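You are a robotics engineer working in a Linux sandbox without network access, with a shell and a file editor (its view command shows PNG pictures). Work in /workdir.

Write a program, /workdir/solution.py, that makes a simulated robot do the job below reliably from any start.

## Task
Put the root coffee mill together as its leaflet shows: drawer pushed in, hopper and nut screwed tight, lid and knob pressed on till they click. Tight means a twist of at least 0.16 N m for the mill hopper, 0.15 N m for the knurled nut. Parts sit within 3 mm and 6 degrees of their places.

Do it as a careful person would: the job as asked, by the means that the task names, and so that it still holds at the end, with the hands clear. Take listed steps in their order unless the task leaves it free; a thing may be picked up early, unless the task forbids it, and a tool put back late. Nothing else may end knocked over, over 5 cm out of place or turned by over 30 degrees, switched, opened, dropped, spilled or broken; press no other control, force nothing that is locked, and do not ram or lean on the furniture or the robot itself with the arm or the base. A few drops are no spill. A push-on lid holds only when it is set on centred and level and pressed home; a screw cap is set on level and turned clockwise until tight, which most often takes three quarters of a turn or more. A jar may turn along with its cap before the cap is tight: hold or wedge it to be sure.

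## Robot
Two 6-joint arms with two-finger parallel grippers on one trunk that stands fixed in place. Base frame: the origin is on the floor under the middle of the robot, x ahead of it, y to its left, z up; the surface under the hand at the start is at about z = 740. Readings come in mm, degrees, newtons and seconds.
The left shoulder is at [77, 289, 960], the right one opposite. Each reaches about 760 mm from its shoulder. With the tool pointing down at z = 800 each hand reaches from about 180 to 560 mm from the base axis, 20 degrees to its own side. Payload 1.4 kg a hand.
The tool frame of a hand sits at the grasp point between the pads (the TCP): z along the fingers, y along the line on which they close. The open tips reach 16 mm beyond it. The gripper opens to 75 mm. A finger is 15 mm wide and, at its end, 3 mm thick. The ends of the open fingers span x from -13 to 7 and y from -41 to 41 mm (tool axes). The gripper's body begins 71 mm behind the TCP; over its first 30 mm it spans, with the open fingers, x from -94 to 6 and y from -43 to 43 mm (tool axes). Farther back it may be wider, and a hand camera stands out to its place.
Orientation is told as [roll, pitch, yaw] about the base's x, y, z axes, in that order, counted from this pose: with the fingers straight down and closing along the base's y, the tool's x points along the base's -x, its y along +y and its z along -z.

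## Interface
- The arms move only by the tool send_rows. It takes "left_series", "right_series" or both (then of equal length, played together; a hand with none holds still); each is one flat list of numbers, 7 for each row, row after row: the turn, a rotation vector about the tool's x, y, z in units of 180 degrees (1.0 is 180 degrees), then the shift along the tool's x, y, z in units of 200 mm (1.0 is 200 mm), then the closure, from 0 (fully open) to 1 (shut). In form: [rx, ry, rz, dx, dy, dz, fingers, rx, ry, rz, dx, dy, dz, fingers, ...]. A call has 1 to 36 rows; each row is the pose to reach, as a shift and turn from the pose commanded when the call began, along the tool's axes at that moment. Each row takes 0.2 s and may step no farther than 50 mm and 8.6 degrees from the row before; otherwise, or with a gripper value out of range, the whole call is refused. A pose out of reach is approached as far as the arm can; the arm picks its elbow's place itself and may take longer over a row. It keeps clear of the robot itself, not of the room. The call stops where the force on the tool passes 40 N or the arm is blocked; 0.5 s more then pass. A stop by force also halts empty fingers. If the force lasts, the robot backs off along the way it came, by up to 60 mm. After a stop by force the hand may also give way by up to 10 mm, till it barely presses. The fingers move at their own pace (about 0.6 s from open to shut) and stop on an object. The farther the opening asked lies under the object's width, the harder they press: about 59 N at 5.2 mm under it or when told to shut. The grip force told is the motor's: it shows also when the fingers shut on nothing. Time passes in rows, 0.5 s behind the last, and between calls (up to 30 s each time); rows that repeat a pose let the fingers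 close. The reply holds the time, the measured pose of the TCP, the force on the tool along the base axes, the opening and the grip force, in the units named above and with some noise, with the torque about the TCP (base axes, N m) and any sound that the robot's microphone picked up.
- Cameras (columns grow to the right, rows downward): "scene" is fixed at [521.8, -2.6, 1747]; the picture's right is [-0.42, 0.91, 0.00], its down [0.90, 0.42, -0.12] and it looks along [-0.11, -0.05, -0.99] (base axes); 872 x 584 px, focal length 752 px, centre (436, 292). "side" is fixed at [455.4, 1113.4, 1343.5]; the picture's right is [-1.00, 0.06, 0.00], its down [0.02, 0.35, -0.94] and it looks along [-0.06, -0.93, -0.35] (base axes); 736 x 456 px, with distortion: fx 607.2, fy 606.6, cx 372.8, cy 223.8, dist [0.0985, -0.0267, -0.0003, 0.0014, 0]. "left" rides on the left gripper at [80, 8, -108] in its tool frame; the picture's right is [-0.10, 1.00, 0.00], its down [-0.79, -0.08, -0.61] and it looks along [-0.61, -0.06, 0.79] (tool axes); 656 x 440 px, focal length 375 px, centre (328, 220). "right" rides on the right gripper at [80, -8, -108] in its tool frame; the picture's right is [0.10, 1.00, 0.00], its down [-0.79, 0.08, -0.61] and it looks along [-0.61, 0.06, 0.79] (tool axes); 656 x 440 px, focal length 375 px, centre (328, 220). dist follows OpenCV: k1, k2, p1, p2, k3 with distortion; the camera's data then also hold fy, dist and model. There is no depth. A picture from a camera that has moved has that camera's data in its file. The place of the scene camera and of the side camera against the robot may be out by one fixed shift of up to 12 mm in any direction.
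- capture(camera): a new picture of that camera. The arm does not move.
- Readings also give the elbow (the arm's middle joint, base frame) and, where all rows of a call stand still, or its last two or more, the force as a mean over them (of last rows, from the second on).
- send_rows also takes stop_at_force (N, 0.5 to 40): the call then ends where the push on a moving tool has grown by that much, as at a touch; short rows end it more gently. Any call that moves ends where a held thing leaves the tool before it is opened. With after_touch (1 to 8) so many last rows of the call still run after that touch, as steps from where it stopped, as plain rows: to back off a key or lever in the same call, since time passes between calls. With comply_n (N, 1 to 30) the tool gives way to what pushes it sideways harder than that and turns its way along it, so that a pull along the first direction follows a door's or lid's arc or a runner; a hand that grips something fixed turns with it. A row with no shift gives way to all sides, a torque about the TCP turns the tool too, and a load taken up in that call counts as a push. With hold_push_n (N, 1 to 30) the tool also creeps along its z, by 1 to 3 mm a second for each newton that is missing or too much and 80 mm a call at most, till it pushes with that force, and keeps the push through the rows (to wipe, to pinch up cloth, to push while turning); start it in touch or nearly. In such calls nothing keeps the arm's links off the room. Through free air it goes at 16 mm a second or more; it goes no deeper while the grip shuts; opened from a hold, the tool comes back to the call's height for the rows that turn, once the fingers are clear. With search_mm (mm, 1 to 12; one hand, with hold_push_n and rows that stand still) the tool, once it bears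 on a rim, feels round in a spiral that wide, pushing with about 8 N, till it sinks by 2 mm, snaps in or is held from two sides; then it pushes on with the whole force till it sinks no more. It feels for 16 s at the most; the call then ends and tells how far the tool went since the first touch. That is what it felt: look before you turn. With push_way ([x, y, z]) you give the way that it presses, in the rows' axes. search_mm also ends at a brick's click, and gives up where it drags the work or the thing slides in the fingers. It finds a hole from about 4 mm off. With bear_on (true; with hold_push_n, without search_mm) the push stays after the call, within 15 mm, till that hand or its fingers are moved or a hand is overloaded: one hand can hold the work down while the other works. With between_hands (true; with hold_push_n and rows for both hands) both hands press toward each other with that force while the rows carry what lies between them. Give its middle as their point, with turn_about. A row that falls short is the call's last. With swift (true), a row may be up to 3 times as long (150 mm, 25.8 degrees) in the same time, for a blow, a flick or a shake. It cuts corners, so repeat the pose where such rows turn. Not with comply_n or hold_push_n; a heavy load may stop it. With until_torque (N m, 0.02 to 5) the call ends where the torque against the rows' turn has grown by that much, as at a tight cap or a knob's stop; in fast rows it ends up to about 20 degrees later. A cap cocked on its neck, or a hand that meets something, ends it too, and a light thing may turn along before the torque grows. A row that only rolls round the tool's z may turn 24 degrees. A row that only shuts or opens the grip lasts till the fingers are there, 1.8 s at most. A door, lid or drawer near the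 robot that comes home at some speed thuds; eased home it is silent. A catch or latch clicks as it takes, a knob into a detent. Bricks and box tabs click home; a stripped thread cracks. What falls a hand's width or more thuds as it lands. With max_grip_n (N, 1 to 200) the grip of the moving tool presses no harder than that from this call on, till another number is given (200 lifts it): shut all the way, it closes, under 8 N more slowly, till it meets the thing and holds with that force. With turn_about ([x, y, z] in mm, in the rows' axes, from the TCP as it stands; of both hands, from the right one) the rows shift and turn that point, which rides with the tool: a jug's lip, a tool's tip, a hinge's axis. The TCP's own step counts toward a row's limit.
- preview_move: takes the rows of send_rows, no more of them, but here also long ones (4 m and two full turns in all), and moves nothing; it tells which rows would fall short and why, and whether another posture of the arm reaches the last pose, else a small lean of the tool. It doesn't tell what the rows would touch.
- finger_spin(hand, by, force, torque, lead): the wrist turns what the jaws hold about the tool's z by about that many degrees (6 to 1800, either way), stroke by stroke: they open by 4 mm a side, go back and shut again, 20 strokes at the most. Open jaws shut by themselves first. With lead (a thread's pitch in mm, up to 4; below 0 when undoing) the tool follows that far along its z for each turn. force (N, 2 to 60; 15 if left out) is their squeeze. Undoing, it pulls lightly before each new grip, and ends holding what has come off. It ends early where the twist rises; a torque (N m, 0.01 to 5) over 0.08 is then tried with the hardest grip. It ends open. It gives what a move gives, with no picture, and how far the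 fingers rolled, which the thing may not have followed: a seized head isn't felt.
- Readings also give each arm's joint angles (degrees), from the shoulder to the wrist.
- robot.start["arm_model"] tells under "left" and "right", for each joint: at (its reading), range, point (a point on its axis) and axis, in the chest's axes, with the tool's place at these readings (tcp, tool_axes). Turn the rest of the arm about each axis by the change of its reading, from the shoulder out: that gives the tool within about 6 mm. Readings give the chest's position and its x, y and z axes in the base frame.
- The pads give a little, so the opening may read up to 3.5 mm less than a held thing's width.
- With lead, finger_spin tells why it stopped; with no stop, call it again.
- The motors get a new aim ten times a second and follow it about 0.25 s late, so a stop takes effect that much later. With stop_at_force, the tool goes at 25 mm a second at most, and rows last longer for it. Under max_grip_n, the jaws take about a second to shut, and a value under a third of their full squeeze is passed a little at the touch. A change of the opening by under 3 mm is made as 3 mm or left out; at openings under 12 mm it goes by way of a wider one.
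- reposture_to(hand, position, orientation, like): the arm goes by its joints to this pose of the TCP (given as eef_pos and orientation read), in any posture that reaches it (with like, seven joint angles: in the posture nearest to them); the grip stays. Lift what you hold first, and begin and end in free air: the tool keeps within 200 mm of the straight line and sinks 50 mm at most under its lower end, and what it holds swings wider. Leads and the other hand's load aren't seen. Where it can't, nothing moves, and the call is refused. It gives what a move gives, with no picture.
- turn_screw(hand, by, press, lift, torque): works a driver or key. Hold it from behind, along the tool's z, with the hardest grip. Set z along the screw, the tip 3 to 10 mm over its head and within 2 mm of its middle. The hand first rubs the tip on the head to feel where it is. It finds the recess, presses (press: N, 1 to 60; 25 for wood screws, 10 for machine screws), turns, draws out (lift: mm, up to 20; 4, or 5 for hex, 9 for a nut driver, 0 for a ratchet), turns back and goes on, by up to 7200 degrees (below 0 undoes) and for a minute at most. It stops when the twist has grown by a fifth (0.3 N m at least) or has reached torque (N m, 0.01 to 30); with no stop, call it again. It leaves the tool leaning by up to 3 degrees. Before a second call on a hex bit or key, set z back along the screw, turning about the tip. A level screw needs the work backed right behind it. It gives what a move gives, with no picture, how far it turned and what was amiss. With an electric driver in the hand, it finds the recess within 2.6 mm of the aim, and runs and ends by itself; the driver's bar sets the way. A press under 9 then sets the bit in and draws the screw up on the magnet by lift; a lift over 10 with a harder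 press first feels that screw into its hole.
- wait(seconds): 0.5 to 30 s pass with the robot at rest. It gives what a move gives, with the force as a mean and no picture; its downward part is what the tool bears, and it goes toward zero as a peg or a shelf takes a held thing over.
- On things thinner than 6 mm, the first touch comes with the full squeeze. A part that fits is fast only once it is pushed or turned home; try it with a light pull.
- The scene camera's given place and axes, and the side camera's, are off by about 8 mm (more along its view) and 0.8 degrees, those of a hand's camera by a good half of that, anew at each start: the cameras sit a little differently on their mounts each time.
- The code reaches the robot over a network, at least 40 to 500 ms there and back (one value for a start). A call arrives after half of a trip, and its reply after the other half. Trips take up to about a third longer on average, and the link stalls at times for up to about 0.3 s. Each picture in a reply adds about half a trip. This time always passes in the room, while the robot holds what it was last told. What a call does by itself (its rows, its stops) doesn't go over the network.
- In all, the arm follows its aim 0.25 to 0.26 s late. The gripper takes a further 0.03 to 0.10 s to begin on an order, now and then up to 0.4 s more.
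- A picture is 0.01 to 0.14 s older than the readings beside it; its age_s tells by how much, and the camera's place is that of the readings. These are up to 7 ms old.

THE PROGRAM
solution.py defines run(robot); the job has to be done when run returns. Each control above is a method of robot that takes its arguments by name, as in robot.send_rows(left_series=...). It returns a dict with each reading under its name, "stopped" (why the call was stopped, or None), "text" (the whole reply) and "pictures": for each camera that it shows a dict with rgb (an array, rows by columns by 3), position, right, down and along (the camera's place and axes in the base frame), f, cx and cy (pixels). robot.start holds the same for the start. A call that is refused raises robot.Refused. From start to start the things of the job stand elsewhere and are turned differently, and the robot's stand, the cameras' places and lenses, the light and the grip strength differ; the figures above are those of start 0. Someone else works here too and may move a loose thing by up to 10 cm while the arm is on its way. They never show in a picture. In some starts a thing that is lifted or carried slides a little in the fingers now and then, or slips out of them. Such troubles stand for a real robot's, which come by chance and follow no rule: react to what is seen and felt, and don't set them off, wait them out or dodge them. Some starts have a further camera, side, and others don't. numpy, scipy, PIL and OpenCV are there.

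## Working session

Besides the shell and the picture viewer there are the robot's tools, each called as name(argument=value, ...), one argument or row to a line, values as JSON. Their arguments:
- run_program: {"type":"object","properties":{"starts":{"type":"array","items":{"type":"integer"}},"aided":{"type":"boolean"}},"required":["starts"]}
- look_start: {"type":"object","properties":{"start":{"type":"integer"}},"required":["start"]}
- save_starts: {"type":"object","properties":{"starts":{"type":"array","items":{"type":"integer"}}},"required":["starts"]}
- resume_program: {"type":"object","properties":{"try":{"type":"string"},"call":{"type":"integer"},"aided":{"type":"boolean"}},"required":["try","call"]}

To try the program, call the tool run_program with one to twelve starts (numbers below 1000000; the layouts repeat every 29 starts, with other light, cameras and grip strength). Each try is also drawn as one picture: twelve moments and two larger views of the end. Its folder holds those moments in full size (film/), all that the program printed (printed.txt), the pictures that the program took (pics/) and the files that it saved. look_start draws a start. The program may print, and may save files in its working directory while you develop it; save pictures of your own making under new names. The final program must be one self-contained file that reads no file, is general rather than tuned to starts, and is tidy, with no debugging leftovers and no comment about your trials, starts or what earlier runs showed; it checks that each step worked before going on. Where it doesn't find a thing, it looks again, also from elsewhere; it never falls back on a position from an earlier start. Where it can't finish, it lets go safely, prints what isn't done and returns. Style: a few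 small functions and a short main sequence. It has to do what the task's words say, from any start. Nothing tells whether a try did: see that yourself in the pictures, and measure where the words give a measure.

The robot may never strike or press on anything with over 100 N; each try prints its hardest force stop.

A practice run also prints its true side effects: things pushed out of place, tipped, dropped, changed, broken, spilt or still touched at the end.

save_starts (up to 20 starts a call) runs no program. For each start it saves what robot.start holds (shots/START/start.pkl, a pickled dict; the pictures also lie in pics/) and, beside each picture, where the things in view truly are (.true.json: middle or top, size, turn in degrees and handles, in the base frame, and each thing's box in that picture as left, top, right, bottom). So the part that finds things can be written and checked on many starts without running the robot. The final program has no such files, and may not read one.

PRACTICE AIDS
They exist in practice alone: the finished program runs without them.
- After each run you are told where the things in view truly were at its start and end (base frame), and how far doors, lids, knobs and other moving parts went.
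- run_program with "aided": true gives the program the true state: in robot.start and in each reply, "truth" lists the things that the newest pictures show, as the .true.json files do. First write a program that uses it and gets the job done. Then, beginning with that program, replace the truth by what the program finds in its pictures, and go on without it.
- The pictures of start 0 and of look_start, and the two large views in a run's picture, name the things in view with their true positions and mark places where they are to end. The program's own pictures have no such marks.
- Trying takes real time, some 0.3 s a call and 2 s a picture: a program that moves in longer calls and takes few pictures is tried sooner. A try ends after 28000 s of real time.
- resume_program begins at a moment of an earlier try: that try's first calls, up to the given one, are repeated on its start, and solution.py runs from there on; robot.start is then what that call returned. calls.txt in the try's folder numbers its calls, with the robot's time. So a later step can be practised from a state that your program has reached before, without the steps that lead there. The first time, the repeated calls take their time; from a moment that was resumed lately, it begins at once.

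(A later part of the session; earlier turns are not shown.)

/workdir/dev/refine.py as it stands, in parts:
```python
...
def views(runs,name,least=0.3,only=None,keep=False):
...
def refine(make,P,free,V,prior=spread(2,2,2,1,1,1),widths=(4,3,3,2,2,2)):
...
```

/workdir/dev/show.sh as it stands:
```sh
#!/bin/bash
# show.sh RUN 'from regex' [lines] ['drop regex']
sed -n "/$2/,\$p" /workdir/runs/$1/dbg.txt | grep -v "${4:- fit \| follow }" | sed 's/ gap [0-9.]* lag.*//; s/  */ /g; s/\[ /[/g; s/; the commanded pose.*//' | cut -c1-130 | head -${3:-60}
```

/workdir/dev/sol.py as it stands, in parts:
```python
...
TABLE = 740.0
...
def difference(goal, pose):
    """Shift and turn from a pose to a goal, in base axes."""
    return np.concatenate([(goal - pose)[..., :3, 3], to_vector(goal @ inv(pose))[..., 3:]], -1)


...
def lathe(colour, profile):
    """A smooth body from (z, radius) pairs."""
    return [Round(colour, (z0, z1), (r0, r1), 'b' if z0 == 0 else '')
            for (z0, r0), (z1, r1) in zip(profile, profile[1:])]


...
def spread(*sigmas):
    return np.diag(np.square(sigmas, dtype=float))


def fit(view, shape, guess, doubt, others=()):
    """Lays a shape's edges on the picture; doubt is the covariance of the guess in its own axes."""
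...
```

View /tmp/a.png

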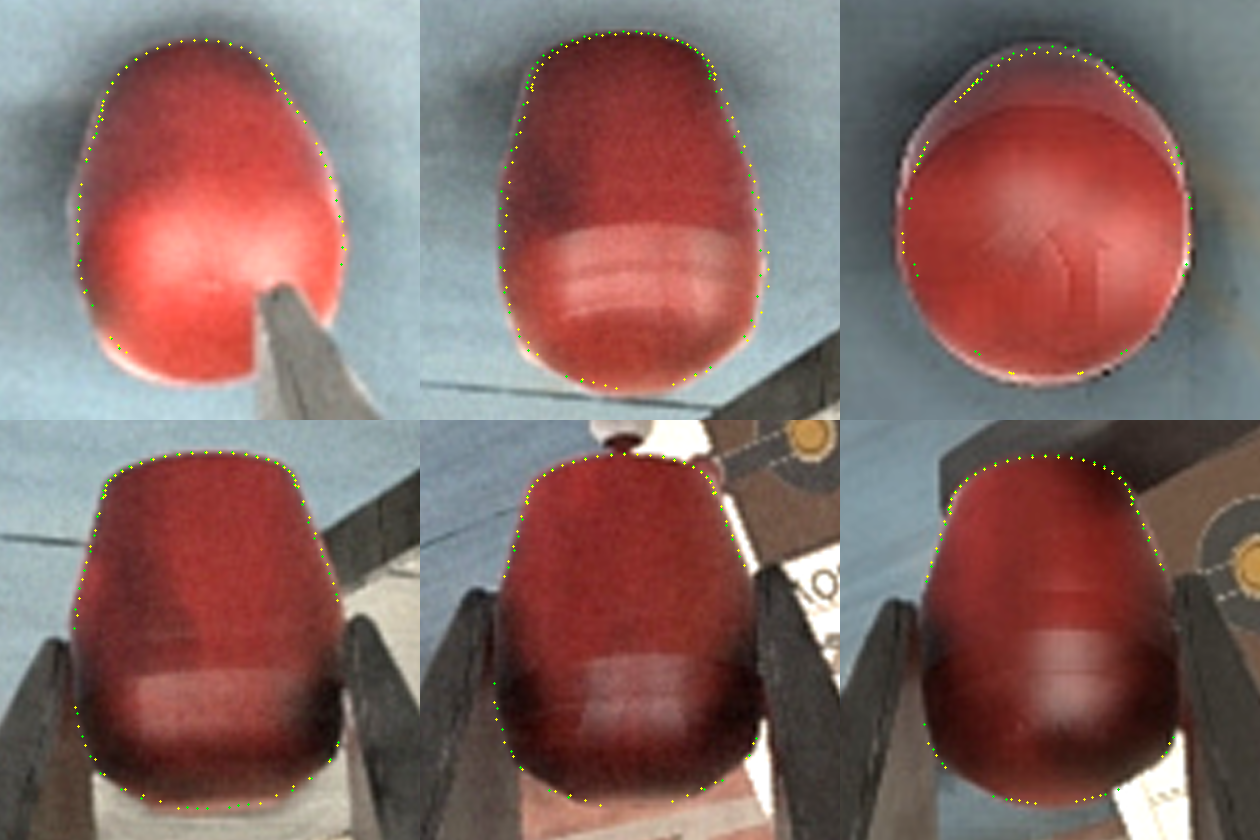

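```bash
cd /workdir && cat > /tmp/t6.py <<'E'
import sys; sys.path.insert(0,'/workdir/dev')
from sol import *; import refine,ov,glob,rd
Z=(0,6,12,17,21,24,27)
def knob(P,f): return lathe('red',[(z,P[f'r{z}']) for z in Z]+[(P['z'],3.0)])
P={f'r{z}':0.3+float(np.interp(z,(0,9,17,22,26,29),(8.6,11.2,12.3,11.9,9.5,3))) for z in Z}; P['z']=29.3
V=refine.views(['026'],'knob',0.35,keep=True); H=[]; rel=None; run=None
for v in V:
    f=v[3]
    if f['run']!=run: run=f['run']; rel=None; cnt=0
    if abs(f['guess'][2,3]-TABLE)<0.5: rel=None; cnt=0; continue
    if rel is None: rel=inv(f['view'])@f['guess']
    cnt+=1
    if cnt<=5: f['pose']=v[1]=f['view']@rel; H.append(v)
print(len(H))
Q=refine.refine(knob,P,list(P),H,prior=spread(.5,.5,.5,0.5,0.5,0.1))
for v in H: print(v[3]['run'][-6:],v[3]['n'],difference(fit(v[0],knob(Q,0),v[3]['pose'],spread(3,3,3,1,1,.1),v[2]).pose,v[3]['pose'])[:3],end='; ')
E
OMP_NUM_THREADS=1 python3 /tmp/t6.py; for s in 1; do dev/show.sh 026_start$s 'STEP screw_hopper' 75 ' fit \| follow \|PULL'; done
```

```text
25
25 views support 0.676 r0=8.74(0.04) r6=10.41(0.04) r12=12.25(0.07) r17=12.23(0.72) r21=11.82(0.19) r24=11.42(0.14) r27=9.20(0.15) z=29.19(0.14)
start0 549 [ 1.51 -0.67 -0.68]; start0 551 [ 0.82 -1.17 -0.57]; start0 552 [ 0.79 -1.14 -0.54]; start0 554 [ 0.77 -1.17 -0.5 ]; start0 556 [ 0.63 -0.97 -0.43]; start0 593 [-0.85 -0.85  1.04]; start0 595 [-0.62 -0.93  1.12]; start0 596 [-0.62 -0.92  1.12]; start0 598 [-0.72 -0.88  1.13]; start0 600 [-0.68 -1.06  0.19]; start1 845 [0.05 0.66 0.18]; start1 847 [-0.69  1.3   0.73]; start1 848 [-0.74  1.29  0.72]; start1 850 [-0.76  1.13  0.82]; start1 852 [-0.69  1.27  0.73]; start4 603 [-0.62 -0.63  0.47]; start4 605 [-1.01 -0.09  0.64]; start4 606 [-1.02 -0.09  0.64]; start4 608 [-1.12  0.    0.73];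 start4 610 [-1.33  0.16  0.89]; start6 577 [-0.   -0.86 -0.09]; start6 579 [ 0.03 -0.75 -0.05]; start6 580 [ 0.01 -0.77 -0.04]; start6 582 [-0.   -0.77 -0.03]; start6 584 [-0.16 -0.87 -0.02]; [147] t=466 STEP screw_hopper hopper
[147] CARRY hopper right [37.5 0. ] 15 4.2 0 [523.9 24.7 820. ]
[152] t=486 take
[159] TROUBLE the right hand is held up
[159] t=507 recover
[161] t=512 survey
[164] CARRY hopper right [37.5 0. ] 15 4.3 0 [523.9 24.7 820. ]
[167] t=535 take
[182] t=579 lower hopper
[183] AT [1.6 1.5 172.1] [0.3 0.5] yaw -135.3
[184] AT [1.8 1.4 172.1] [0.3 0.4] yaw -135.3
[186] AT [-0. 0.3 178.5] [-0.4 -0.3] yaw -134.9
[188] AT [-0. -0.5 100.9] [-0.3 0.2] yaw -134.7
[190] AT [0.1 0.3 85.6] [-0. -0.1] yaw -135.0
[191] TWIST False T [-31. 14. 18.] F [-1.3, -3.2, -5.0] lag [0.2 1. -2. 2. -1.3 1.7] gap 57.2
[191] t=602 leave hopper
[194] t=609 tighten left 38 120 5.4
[196] t=619 reach hopper
[200] SEEN hopper [0.5 -0.2 84.9] [-0.1 0.3] yaw -178.1
[202] SEEN hopper [0.2 -0.1 85. ] [-0. 0.2] yaw -178.1
[204] TWIST False T [-5. 9. 12.] F [-12.7, 3.5, -3.5] lag [0.3 0.2 -0.5 0.5 -0.9 1. ] gap 57.3
[207] SEEN hopper [0.1 -0.1 84.6] [-0. 0.1] yaw -178.1
[210] TWIST False T [-4. 27. 11.] F [-9.7, 2.1, -2.4] lag [0.2 0.3 -0.9 0.7 -0.8 1.2] gap 56.8
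[213] SEEN hopper [0.1 -0. 83.9] [0.1 0.1] yaw -178.1
[217] TWIST False T [-6. 20. 13.] F [-4.0, -0.2, -1.8] lag [-0. 0.6 -1.6 1.4 -0.3 1.1] gap 57.5
[220] SEEN hopper [-0. -0.1 83.2] [0.1 0.1] yaw -178.1
[222] TROUBLE the left hand is held up
[222] t=710 recover
[224] t=716 survey
[227] t=726 tighten left 38 120 5.4
[227] t=726 reach hopper
[231] SEEN hopper [-0.1 -0.1 83. ] [0.1 0.2] yaw -178.1
[233] SEEN hopper [-0.1 -0.1 83.2] [0.1 0. ] yaw -178.1
[235] TWIST False T [-16. 0. 5.] F [-12.2, 3.2, -4.8] lag [0.2 0.1 -0.6 0.8 -0.3 0.8] gap 57.9
[238] SEEN hopper [-0. -0.1 82.8] [0.1 0.1] yaw -178.1
[241] TWIST False T [-10. 1. -2.] F [-0.2, 1.5, 0.3] lag [0.2 -0.2 0. 0.1 -0.6 0.4] gap 57.6
[244] SEEN hopper [0. -0.1 82. ] [-0. 0.3] yaw -178.1
[249] TWIST False T [-4. -2. 12.] F [-12.8, 3.0, -4.6] lag [0.1 0.2 -0.8 1.2 -0.5 1.1] gap 57.1
[252] SEEN hopper [-0.1 -0.1 81.3] [-0. 0.1] yaw -178.1
[254] TWIST False T [0. 22. 11.] F [-13.0, 3.0, -3.8] lag [0.2 0. -0.4 0.8 -0.8 1.4] gap 56.8
[257] SEEN hopper [-0. -0.1 80.7] [0. 0.1] yaw -178.1
[260] EVENT {'stopped': 'stopped in row 25 (left hand): the torque grew by the amount asked
[260] TWIST True T [10. 9. -20.] F [9.6, -1.9, 2.8] lag [0. 0. 0. 0. 0. 0.] gap 56.9
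[264] SEEN hopper [-0.3 -0.1 79.7] [0. 0.1] yaw -178.1
[272] t=876 leave hopper
[273] t=880 check hopper
[274] SEEN hopper [0.1 -0.2 79.8] [0.2 0. ] yaw -178.1
[274] t=880 STEP press_on lid
[274] CARRY lid left [30. 0.] 300 3.0 0 [523.9 24.7 865. ]
[276] t=888 take
[286] t=916 lower lid
[287] AT [0.4 -2.7 173. ] [0.7 0.5] yaw -150.0
[288] AT [0.4 -2.7 173.1] [0.7 0.4] yaw -150.0
[290] AT [0.7 -0.5 172.6] [0.2 0.1] yaw -150.1
[292] AT [-6.6 8.5 163.1] [-1.4 -0.8] yaw -150.2
[294] AT [-13.3 9.4 163.6] [-4.2 -2.4] yaw -149.8
[296] AT [-1.4 1.8 170.7] [-0.3 -0.2] yaw -150.0
[298] AT [0.2 -0.7 163.7] [0. 0.2] yaw -150.0
[300] AT [-1.1 -1.4 142.5] [-1.4 -0.6] yaw -149.8
[302] AT [-0.2 0. 126.5] [-0.1 -0.3] yaw -149.8
[303] PRESS [0.7 -0.5 125.4] [0.1 -0.2] yaw -149.9 F [2.2, -2.3, 3.2]
[304] PRESS [1. -0.4 123.9] [0.2 -0.1] yaw -149.9 F [1.7, -0.5, 6.3]
[305] PRESS [2.3 -1. 122.5] [0.6 0.1] yaw -149.9 F [-3.1, 1.6, 8.3]
[306] PRESS [3.6 -1.4 121.3] [0.8 0.3] yaw -149.9 F [-1.9, 1.5, 13.3]
[307] EVENT {'heard': 'snap'}
[307] PRESS [3.7 -1.5 119.1] [1. 0.4] yaw -149.9 F [-1.1, 0.2, 16.7]
[308] PRESS [0. 0.4 125.4] [-0.1 -0.2] yaw -149.8 F [5.4, -3.2, 1.5]
[309] AT [-0.2 0.3 125.2] [-0.3 -0.1] yaw -149.8
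[309] t=969 leave lid
[312] t=977 check lid
[313] SEEN lid [-0.3 0.2 125. ] [-0.1 0.1] yaw -149.8
[313] t=977 STEP set_on spacer
[313] CARRY spacer left [30. 0.] 315 3.0 0 [523.9 24.7 882.7]
[315] t=984 take
[326] t=1014 lower spacer
```

```bash
cd /workdir && dev/show.sh 026_start1 '^\[152\]' 14 'xxx'; dev/show.sh 026_start1 '^\[217\]' 10 'xxx'; dev/show.sh 026_start1 'STEP set_on crank' 26 ' follow \|fit mill'; dev/show.sh 026_start1 '^\[264\]' 12 ' follow \|fit'; dev/show.sh 026_start2 'STEP' 40
```

```text
[152] fit mill s=0.45 n=1243 d=[-0.6 -0. -2.2 -0. 0. 0.3]
[152] fit hopper s=0.59 n=315 d=[1.8 0.7 0. 0. 0. -0. ]
[152] fit hopper s=0.59 n=314 d=[-0.1 -0. 0.2 0. 0. -0. ]
[152] t=486 take
[154] follow r 27 miss [0.8 -1.9 0.4] 
[155] fit mill s=0.65 n=127 d=[0.8 1.4 0.3 0.2 -0.3 0. ]
[155] fit hopper s=0.64 n=394 d=[0.1 -0.4 0. -0.1 0. -0. ]
[156] follow r 4 miss [-2.4 -1.6 -2. ] 
[157] fit mill s=0.43 n=90 d=[-0.6 0.3 0.1 0. 0.1 0. ]
[157] fit hopper s=0.57 n=394 d=[0.4 0.3 0.2 -0.1 0. 0. ]
[158] follow r 1 miss [1.6 0.9 -7.2] 
[159] follow r 1 miss [-0.1 1.3 7.1] 
[159] TROUBLE the right hand is held up
[159] t=507 recover
[217] TWIST False T [-6. 20. 13.] F [-4.0, -0.2, -1.8] lag [-0. 0.6 -1.6 1.4 -0.3 1.1] gap 57.5
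[219] follow l 123 miss [1.9 -0.1 4.2] 
[220] fit mill s=0.46 n=463 d=[0.3 1.1 -0.4 0. 0. 0.2]
[220] fit hopper s=0.59 n=372 d=[0.2 0.3 -0.7 0. 0.1 0. ]
[220] SEEN hopper [-0. -0.1 83.2] [0.1 0.1] yaw -178.1
[221] follow l 1 miss [-3.1 0.5 -6.5] 
[222] follow l 1 miss [3. -0.3 7.6] 
[222] TROUBLE the left hand is held up
[222] t=710 recover
[224] follow l 7 miss [-2.8 0.3 -3.2] 
[340] t=1044 STEP set_on crank
[340] CARRY crank left [45. 0.] 0 5.4 0 [523.9 24.7 893. ]
[342] fit crank s=0.54 n=237 d=[-0.4 0.3 0. -0. -0. 0.1]
[342] fit crank s=0.56 n=238 d=[-0.7 1.3 1.4 -0.1 -0.2 0.3]
[342] t=1051 take
[345] fit crank s=0.48 n=291 d=[0.9 3.2 3.3 -0.2 -0.2 0.7]
[347] fit crank s=0.49 n=274 d=[-1.1 0.7 0.6 -0.1 -0.1 0.2]
[354] fit crank s=0.48 n=222 d=[-0.7 -0.2 0. -0.1 -0. -0.2]
[356] fit crank s=0.51 n=221 d=[-0.7 -0.3 -0. 0. -0. -0.3]
[357] t=1094 lower crank
[358] fit crank s=0.47 n=224 d=[-0.9 -0.2 -0.1 -0.7 0. -0.7]
[358] AT [-5.9 -4.1 181.9] [1.2 -0.1] yaw 90.3
[359] fit crank s=0.47 n=222 d=[-0.8 -0.1 -0. -0.6 0. -0.8]
[359] AT [-6.1 -4.2 182.1] [1.2 -0. ] yaw 90.2
[361] fit crank s=0.56 n=118 d=[-0.5 -1.3 0.7 0.5 0.4 0. ]
[361] SLID 0.38 0.56 [-0.5 0.8 -2. 10.5 0.5 -0.1]
[361] AT [-0.7 -1. 167.1] [-0.6 11.1] yaw 90.8
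[363] fit crank s=0.54 n=109 d=[-0.3 -0.2 0.1 0.6 -0. 0.2]
[363] (wide) 0.54 0.59 [-0.3 -1.5 -0.3 2.9 -0.4 0.3]
[363] AT [1.9 1.6 173.1] [-0. 1.] yaw 90.2
[365] fit crank s=0.63 n=81 d=[-0.1 0.4 -0.3 3. -0.1 0.1]
[365] AT [-0.8 -2. 174.8] [0.1 2.3] yaw 89.9
[367] fit crank s=0.63 n=107 d=[-0.3 -0.1 0.1 0.7 -0.1 -0. ]
[367] AT [0.1 0.8 173.1] [-0.4 -2.2] yaw 90.0
[370] fit crank s=0.55 n=98 d=[-0.3 -0.3 0.2 0.4 -0. -0. ]
[370] (wide) 0.55 0.59 [-0.1 0.3 -0.3 3.5 -0. 0.2]
[264] SEEN hopper [-0.3 -0.1 79.7] [0. 0.1] yaw -178.1
[269] PULL 0.14 yaw -151.8
[270] PULL 0.5 yaw -153.1
[272] t=876 leave hopper
[273] t=880 check hopper
[274] SEEN hopper [0.1 -0.2 79.8] [0.2 0. ] yaw -178.1
[274] t=880 STEP press_on lid
[274] CARRY lid left [30. 0.] 300 3.0 0 [523.9 24.7 865. ]
[276] t=888 take
[286] t=916 lower lid
[287] AT [0.4 -2.7 173. ] [0.7 0.5] yaw -150.0
[288] AT [0.4 -2.7 173.1] [0.7 0.4] yaw -150.0
[17] t=68 STEP slide_in drawer
[17] CARRY drawer left [12.5 0. ] 270 5.9 2 [329.5 -133.8 740. ]
[22] t=100 take
[33] t=133 put_down
[38] CARRY lid left [0. 0.] 315 5.7 0 [449.3 226. 740. ]
[40] t=163 take
[48] t=183 put_down
[49] EVENT {'stopped': 'stopped in row 7 (left hand): the held thing left the tool
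[49] TROUBLE the left arm did not arrive: stopped in row 7 (left hand): the held thing left the tool
[49] t=187 recover
[52] t=196 survey
[55] CARRY lid left [0. 0.] 345 5.7 0 [305.3 58. 740. ]
[58] t=225 take
[67] t=250 put_down
[72] CARRY drawer right [7.5 0. ] 270 2.3 1 [489.3 26. 753. ]
[77] CARRY drawer right [7.5 0. ] 270 2.2 1 [489.3 26. 753. ]
[79] CARRY drawer right [7.5 0. ] 270 2.4 1 [489.3 26. 753. ]
[81] CARRY drawer right [7.5 0. ] 270 2.3 1 [489.3 26. 753. ]
[83] CARRY drawer right [7.5 0. ] 270 2.4 1 [489.3 26. 753. ]
[85] CARRY drawer right [7.5 0. ] 270 2.3 1 [489.3 26. 753. ]
[87] CARRY drawer right [7.5 0. ] 270 2.4 1 [489.3 26. 753. ]
[89] CARRY drawer left [15. 0.] 90 2.3 1 [489.3 26. 753. ]
[94] CARRY drawer right [7.5 0. ] 270 2.4 1 [489.3 26. 753. ]
[99] TROUBLE the way for the drawer could not be cleared
[99] t=372 recover
[101] t=380 survey
[104] CARRY drawer right [7.5 0. ] 270 2.4 1 [489.3 26. 753. ]
[107] CARRY drawer left [15. 0.] 90 2.3 1 [489.3 26. 753. ]
[112] CARRY drawer right [7.5 0. ] 270 2.4 1 [489.3 26. 753. ]
[117] CARRY drawer right [7.5 0. ] 270 2.3 1 [489.3 26. 753. ]
[119] CARRY drawer right [7.5 0. ] 270 2.4 1 [489.3 26. 753. ]
[121] CARRY drawer left [15. 0.] 90 2.3 1 [489.3 26. 753. ]
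[126] CARRY drawer right [7.5 0. ] 270 2.4 1 [489.3 26. 753. ]
[131] CARRY drawer right [7.5 0. ] 270 2.3 1 [489.3 26. 753. ]
[133] CARRY drawer right [7.5 0. ] 270 2.4 1 [489.3 26. 753. ]
[135] CARRY drawer right [7.5 0. ] 270 2.3 1 [489.3 26. 753. ]
[137] TROUBLE the way for the drawer could not be cleared
[137] t=530 recover
[139] t=537 survey
[142] CARRY drawer right [7.5 0. ] 270 2.4 1 [489.3 26. 753. ]
```

```bash
cd /workdir; ls; ls src dev runs; wc -l src/*.py; cat src/1_geometry.py src/2_shapes.py
```

```text
dev
pics
runs
shots
solution.py
src
start0
dev:
ba.py
build.sh
dry.py
fing.py
geo.py
kin.py
lib0.py
log.py
ov.py
rd.py
refine.py
show.sh
sol.py
tdet.py
tplan.py
tq.sh
vis.py

runs:
003_start0
004_start0
005_start0
006_start0
007_start0
008_start1
008_start12
008_start2
009_start0
010_start0
011_start0
012_start0
013_start0
013_start29
013_start58
014_start0
015_start0
016_start0
017_start0
018_start0
019_start0
020_start0
021_start29
021_start3
021_start4
022_start0
022_start3
022_start32
022_start4
022_start5
022_start6
023_start0
023_start1
023_start12
023_start2
023_start29
023_start3
023_start32
023_start4
023_start5
023_start58
023_start6
023_start7
024_start29
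024_start3
025_start1
025_start29
025_start3
025_start4
026_start0
026_start1
026_start2
026_start4
026_start6

src:
1_geometry.py
2_shapes.py
3_vision.py
4_arm.py
5_bench.py
6_plan.py
7_hands.py
8_job.py
  116 src/1_geometry.py
  196 src/2_shapes.py
  237 src/3_vision.py
  190 src/4_arm.py
  109 src/5_bench.py
  281 src/6_plan.py
  226 src/7_hands.py
  317 src/8_job.py
 1672 total
"""Assembles the root coffee mill.

The scene camera finds the mill and its parts. The hand cameras fit edge models of them, which
also tells how far each arm truly is from its readings. Lengths are in mm, angles in degrees.
"""
from dataclasses import dataclass, field

import cv2
import numpy as np
from numpy.linalg import inv, norm
from scipy.spatial.transform import Rotation

TABLE = 740.0


class Trouble(Exception):
    """A step did not work."""


# ---------------------------------------------------------------- frames and kinematics

def shift(x=0.0, y=0.0, z=0.0):
    """4x4 translation; takes arrays too."""
    xyz = np.stack(np.broadcast_arrays(x, y, z), -1)
    pose = np.tile(np.eye(4), xyz.shape[:-1] + (1, 1))
    pose[..., :3, 3] = xyz
    return pose


def spin(axis, angle):
    """4x4 rotation about 'x', 'y' or 'z'; takes an array of angles too."""
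    i, j = {'x': (1, 2), 'y': (2, 0), 'z': (0, 1)}[axis]
    angle = np.radians(angle)
    pose = np.tile(np.eye(4), angle.shape + (1, 1))
    pose[..., i, i] = pose[..., j, j] = np.cos(angle)
    pose[..., j, i], pose[..., i, j] = np.sin(angle), -np.sin(angle)
    return pose


def from_vector(vector):
    """Pose from a shift and a rotation vector."""
    pose = shift(*vector[:3])
    pose[:3, :3] = Rotation.from_rotvec(vector[3:], degrees=True).as_matrix()
    return pose


def to_vector(pose):
    return np.concatenate([pose[..., :3, 3], Rotation.from_matrix(pose[..., :3, :3]).as_rotvec(degrees=True)], -1)


def difference(goal, pose):
    """Shift and turn from a pose to a goal, in base axes."""
    return np.concatenate([(goal - pose)[..., :3, 3], to_vector(goal @ inv(pose))[..., 3:]], -1)


def apply(pose, points):
    return np.asarray(points) @ np.swapaxes(pose[..., :3, :3], -1, -2) + pose[..., None, :3, 3]


def upright(x, y, z=TABLE, yaw=0.0):
    return shift(x, y, z) @ spin('z', yaw)


def bearing(vector):
    return np.degrees(np.arctan2(vector[..., 1], vector[..., 0]))


def yaw_of(pose):
    return bearing(pose[..., :2, 0])


def tilt_of(pose):
    return np.degrees(np.arccos(np.clip(pose[2, 2], -1, 1)))


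def wrap(angle, period=360):
    return (angle + period / 2) % period - period / 2


DOWN = spin('y', 180)
SHOULDER = {'left': np.array([60.0, 300.0, 960.0]), 'right': np.array([60.0, -300.0, 960.0])}
UPPER_ARM, FOREARM, STRAIGHT_ELBOW = 264.0, np.hypot(245, 60), 13.76
WRIST, WRIST_TO_TCP = 74.1, shift(44, 0, 166.2)
JOINT_LOW = np.array([-140, -80, 26, -87, -87, -117])    # with a straighter elbow, friction reads as a large force
JOINT_HIGH = np.array([140, 115, 170, 87, 87, 117])


def forward(side, q):
    """TCP pose at these six joint angles."""
    q = np.moveaxis(q, -1, 0)
    return (shift(*SHOULDER[side]) @ spin('z', q[0]) @ shift(20) @ spin('y', q[1]) @ shift(z=UPPER_ARM)
            @ spin('y', q[2] - 90) @ shift(245, 0, 60) @ spin('y', q[3] - 90) @ shift(z=-WRIST)
            @ spin('x', q[4]) @ spin('z', -q[5]) @ DOWN @ WRIST_TO_TCP)


def inverse(side, pose):
    """Joint angles for TCP poses; an elbow under STRAIGHT_ELBOW tells how far a pose is out of reach."""
    wrist = (pose @ inv(WRIST_TO_TCP))[..., :3, 3] - SHOULDER[side]
    base = bearing(wrist)
    local = spin('z', -base) @ pose
    lean = np.arctan2(local[..., 0, 2], -local[..., 2, 2])
    out = norm(wrist[..., :2], axis=-1) - 20 - WRIST * np.sin(lean)
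    up = wrist[..., 2] + WRIST * np.cos(lean)
    cosine = (out ** 2 + up ** 2 - UPPER_ARM ** 2 - FOREARM ** 2) / (2 * UPPER_ARM * FOREARM)
    bend = np.arccos(np.clip(cosine, -1, 1))
    shoulder = np.degrees(np.arctan2(out, up) - np.arctan2(FOREARM * np.sin(bend), UPPER_ARM + FOREARM * np.cos(bend)))
    elbow = np.degrees(bend) + STRAIGHT_ELBOW - 100 * np.maximum(cosine - 1, 0)
    hand = spin('y', np.degrees(lean)) @ local
    return np.stack([base, shoulder, elbow, 180 - shoulder - elbow - np.degrees(lean),
                     np.degrees(np.arcsin(np.clip(local[..., 1, 2], -1, 1))),
                     np.degrees(np.arctan2(hand[..., 0, 1], -hand[..., 0, 0]))], -1)


def room_to_limits(q):
    return np.minimum(q - JOINT_LOW, JOINT_HIGH - q).min(-1)


# ---------------------------------------------------------------- shapes of the things

@dataclass
class Box:
    colour: str
    x: tuple
    y: tuple
    z: tuple

    def corners(self):
        return np.array([(x, y, z) for x in self.x for y in self.y for z in self.z], float)

    def hides(self, points, rays):
        low, high = np.array([self.x, self.y, self.z]).T
        a, b = (low + 0.12 - points) / rays, (high - 0.12 - points) / rays
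        return np.maximum(np.minimum(a, b).max(1), 0) < np.minimum(np.maximum(a, b).min(1), 1)

    def holds(self, points):
        low, high = np.array([self.x, self.y, self.z]).T
        return ((points > low) & (points < high)).all(1)

    def distance(self, points):
        low, high = np.array([self.x, self.y, self.z]).T
        return signed_distance(np.maximum(low - points, points - high))

    def edges(self, eye):
        corners = self.corners()
        return [line(corners[i], corners[i | bit]) for bit in (1, 2, 4) for i in range(8) if not i & bit]


@dataclass
class Round:
    """A cylinder, tube or cone about z. rims names its sharp circles: b(ottom), t(op), h(ole)."""
    colour: str
    z: tuple
    radius: tuple
    rims: str = ''
    hole: float = 0.0
    x: float = 0.0

    def corners(self):
        return np.vstack([circle(r, z, self.x, 24)[:, :3] for r, z in zip(self.radius, self.z)])

    def hides(self, points, rays):
        flat, along = points[:, :2] - (self.x, 0), rays[:, :2]
        a, b = ((z - points[:, 2]) / rays[:, 2] for z in (self.z[0] + 0.12, self.z[1] - 0.12))
        enter, leave = np.maximum(np.minimum(a, b), 0), np.minimum(np.maximum(a, b), 1)
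        nearest = np.clip(-(flat * along).sum(1) / (along ** 2).sum(1), enter, np.maximum(enter, leave))
        hit, widest = False, 0
        for t in (nearest, enter, leave):
            radius = norm(flat + along * t[:, None], axis=1)
            hit |= radius < np.interp(points[:, 2] + t * rays[:, 2], self.z, self.radius) - 0.2
            widest = np.maximum(widest, radius)
        return (enter < leave) & hit & (widest > self.hole + 0.12)

    def distance(self, points):
        x, y, z = points.T
        return signed_distance(np.c_[np.hypot(x - self.x, y) - max(self.radius),
                                     np.maximum(self.z[0] - z, z - self.z[1])])

    def edges(self, eye):
        (z0, z1), (r0, r1) = self.z, self.radius
        rims = {'b': (r0, z0), 't': (r1, z1), 'h': (self.hole, z1)}
        found = [circle(*rims[rim], self.x) for rim in self.rims]
        cosine = (r0 + (r1 - r0) * (eye[2] - z0) / (z1 - z0)) / np.hypot(eye[0] - self.x, eye[1])
        for sign in (-1, 1) if abs(cosine) < 1 else ():
            angle = np.arctan2(eye[1], eye[0] - self.x) + sign * np.arccos(cosine)
            ends = [(self.x + r * np.cos(angle), r * np.sin(angle), z) for r, z in zip(self.radius, self.z)]
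            found.append(line(*ends))
        return found


@dataclass
class Placed:
    """A whole shape as one solid of a larger shape."""
    shape: list
    pose: np.ndarray

    def hides(self, points, rays):
        return hidden(points, (points + rays)[0], [(self.shape, self.pose)])

    def edges(self, eye):
        edges = outline(self.shape, apply(inv(self.pose), [eye])[0])
        return [np.c_[apply(self.pose, edges[:, :3]), edges[:, 3:] @ self.pose[:3, :3].T]]


def signed_distance(beyond):
    return norm(np.maximum(beyond, 0), axis=1) + np.minimum(beyond.max(1), 0)


def corners_of(shape):
    return np.vstack([solid.corners() for solid in shape])


def line(a, b, step=1.5):
    """Points along a line, each with its direction."""
    a, b = np.array(a, float), np.array(b, float)
    count = max(2, int(norm(b - a) / step))
    points = a + np.outer((np.arange(count) + 0.5) / count, b - a)
    return np.c_[points, np.tile((b - a) / norm(b - a), (count, 1))]


def circle(radius, z, x=0.0, count=None):
    angle = np.linspace(0, 2 * np.pi, count or int(4.5 * radius + 8), endpoint=False)
    cos, sin = np.cos(angle), np.sin(angle)
    return np.c_[x + radius * cos, radius * sin, z + 0 * cos, -sin, cos, 0 * cos]


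def lathe(colour, profile):
    """A smooth body from (z, radius) pairs."""
    return [Round(colour, (z0, z1), (r0, r1), 'b' if z0 == 0 else '')
            for (z0, r0), (z1, r1) in zip(profile, profile[1:])]


def hidden(points, eye, things):
    """Which points the (shape, pose) pairs hide from the eye."""
    result = np.zeros(len(points), bool)
    for shape, pose in things:
        local = apply(inv(pose), points)
        rays = apply(inv(pose), [eye]) - local + 1e-7
        for solid in shape:
            result |= solid.hides(local, rays)
    return result


def outline(shape, eye):
    """Edge points of a shape with their directions; seams between flush boxes are left out."""
    boxes = [solid for solid in shape if isinstance(solid, Box)]
    found = [edge for solid in shape if not isinstance(solid, Box) for edge in solid.edges(eye)]
    if boxes:
        edges = np.vstack([edge for box in boxes for edge in box.edges(eye)])
        a, b = np.roll(edges[:, 3:], 1, 1) * 0.05, np.roll(edges[:, 3:], 2, 1) * 0.05
        filled = sum(np.any([box.holds(edges[:, :3] + step) for box in boxes], 0).astype(int)
                     for step in (a + b, a - b, b - a, -a - b))
        found.append(edges[filled % 2 == 1])
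    return np.vstack(found)


BODY = [Box('wood', (-53.9, 53.9), (-53.9, 53.9), (0, 7.6)), Box('wood', (-44, 44), (-26, 26), (7.6, 11.2)),
        Box('wood', (-44, 44), (-44, -26), (7.6, 70.4)), Box('wood', (-44, 44), (26, 44), (7.6, 70.4)),
        Box('wood', (-44, -34), (-26, 26), (11.2, 45.2)), Box('wood', (-44, 44), (-26, 26), (45.2, 70.4)),
        Box('wood', (44, 44.2), (-25.3, 25.3), (52, 63.7)), Box('wood', (-50, 50), (-50, 50), (70.4, 80)),
        Round('steel', (80, 87.9), (23.05, 23.05), 'th', 19.2)]
LUGS = [Box('iron', (-11, 11), (-75, -53), (0, 2)), Box('iron', (-11, 11), (53, 75), (0, 2))]
BLOCK = [Box('wood', (-28, 28), (-28, 28), (0, 16.7))]
LEAFLET, LEAFLET_LEAN = [Box('paper', (-150, 0), (-210, 210), (0, 320))], spin('y', -34)
SHELF = [Box('dark', (-80, 160), (-410, 410), (TABLE, 893))]
PIN = 65.5    # from the spindle to the crank's pin
SHAPES = {
    'drawer': [Box('wood', (-49, 25.2), (-25, -21.5), (0, 30)), Box('wood', (-49, 25.2), (21.5, 25), (0, 30)),
               Box('wood', (-49, -45.2), (-21.5, 21.5), (0, 30)), Box('wood', (-45.2, 25.2), (-21.5, 21.5), (0, 3.5)),
               Box('wood', (25.2, 31.7), (-29, 29), (0, 35.6)), Round('gold', (13, 23), (6.5, 6.5), x=42)],
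    'spindle': [Round('steel', (0, 16.4), (4, 4), 'b'), Round('steel', (16.4, 34), (12.3, 7.3), 'bt'),
                Round('steel', (34, 89.3), (6, 6), 'bt'), Box('steel', (-3.6, 3.6), (-3.6, 3.6), (89.3, 95.4)),
                Round('steel', (96.2, 102.3), (2.9, 2.9), 'b'), Round('steel', (102.3, 103.5), (2.9, 2), 't')],
    'burr': [Round('iron', (0, 16), (18.9, 18.9), 'bth', 14.9)],
    'hopper': [Round('red', (0, 50), (29, 29), 'bth', 26)],
    'lid': [Round('iron', (0, 4.7), (25.6, 25.6), 'b'), Round('iron', (4.7, 8.7), (29, 29), 'bt', 6.3),
            Round('iron', (8.7, 17.7), (13, 13), 'bth', 6.3)],
    'spacer': [Round('steel', (0, 9), (11.1, 11.1), 'bth', 7.1)],
    'crank': [Box('iron', (-10, -3.85), (-10, 10), (0, 7.8)), Box('iron', (3.85, 10), (-10, 10), (0, 7.8)),
              Box('iron', (-3.85, 3.85), (-10, -3.85), (0, 7.8)), Box('iron', (-3.85, 3.85), (3.85, 10), (0, 7.8)),
              Box('iron', (10, 74), (-6.2, 6.2), (0.9, 6.9)), Round('steel', (6.9, 22), (3, 3), 'b', x=PIN),
              Round('steel', (22, 25.5), (3, 2), 't', x=PIN)],
    'nut': [Round('gold', (0, 10.8), (12.4, 12.4), 'bt'), Round('gold', (10.8, 13), (8.9, 7.8), 'b'),
            *lathe('gold', [(13, 7.8), (15.5, 5.6), (17, 1.5)])],
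    'knob': lathe('red', [(0, 8.6), (9, 11.2), (17, 12.3), (22, 11.9), (26, 9.5), (29, 3)]),
}

# One finger as the hand camera sees it, in tool axes, y counted from its pad.
FINGER = np.array([(-46, 2, -30), (-7.9, -0.3, 13.1), (4.6, 0.3, 16.2), (6, 2.6, 15.3), (5.9, 7.5, -11.8),
                   (6.2, 23.2, -50.3), (6.2, 24, -70), (6.2, 0, -70), (-60, 0, -45)])
RAIL = np.array([(x, y, z) for x in (7, -10) for y in (-70, 70) for z in (-56, -90)])
SHUT_HAND = [Box('dark', (-20, 7), (-7, 7), (-5, 16)), Box('dark', (-47, 7), (-16, 16), (-30, -5)),
             Box('dark', (-94, 7), (-25, 25), (-55, -30)), Box('dark', (-94, 7), (-47, 47), (-260, -55)),
             Box('dark', (7, 108), (-25, 25), (-140, -95))]
MOUNT = {side: shift(79.85, 7.95 * sign, -108.2) @ spin('z', 90 + 5.6 * sign) @ spin('x', -37.72)
         for side, sign in (('left', 1), ('right', -1))}


def fingers(gap):
    return [(FINGER + (0, gap / 2, 0)) * (1, sign, 1) for sign in (-1, 1)]


def hand_points(gap, mount):
    """Points on the hand in tool axes, and the room that each needs."""
    levels = np.array([-15, -7, 2, 12, 22, 32, 42, 52])
    front, thick = np.interp(levels, (-15, 30, 52), (-9, -47, -92)), np.interp(levels, (-15, 12, 52), (3.5, 7.5, 24))
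    finger = [(x, sign * (gap / 2 + y), -z) for z, far, outer in zip(levels, front, thick) for sign in (-1, 1)
              for x in np.linspace(6, far, int(3 - far / 14)) for y in (0, outer)]
    palm = [(x, y, -71) for x in np.linspace(-94, 6, 7) for y in np.linspace(-45, 45, 7)]
    wrist = [circle(radius, z, -44, 12)[:, :3] for radius, z in ((45, -100), (35, -140), (50, -190), (50, -240))]
    camera = apply(mount, Box('dark', (-11, 11), (-11, 11), (-24, -2)).corners())
    points = np.vstack([finger, palm, *wrist, camera, [(x, 0, -114) for x in range(0, 80, 15)]])
    return points, np.where(np.arange(len(points)) < len(finger), 1.0, 4.0)
```

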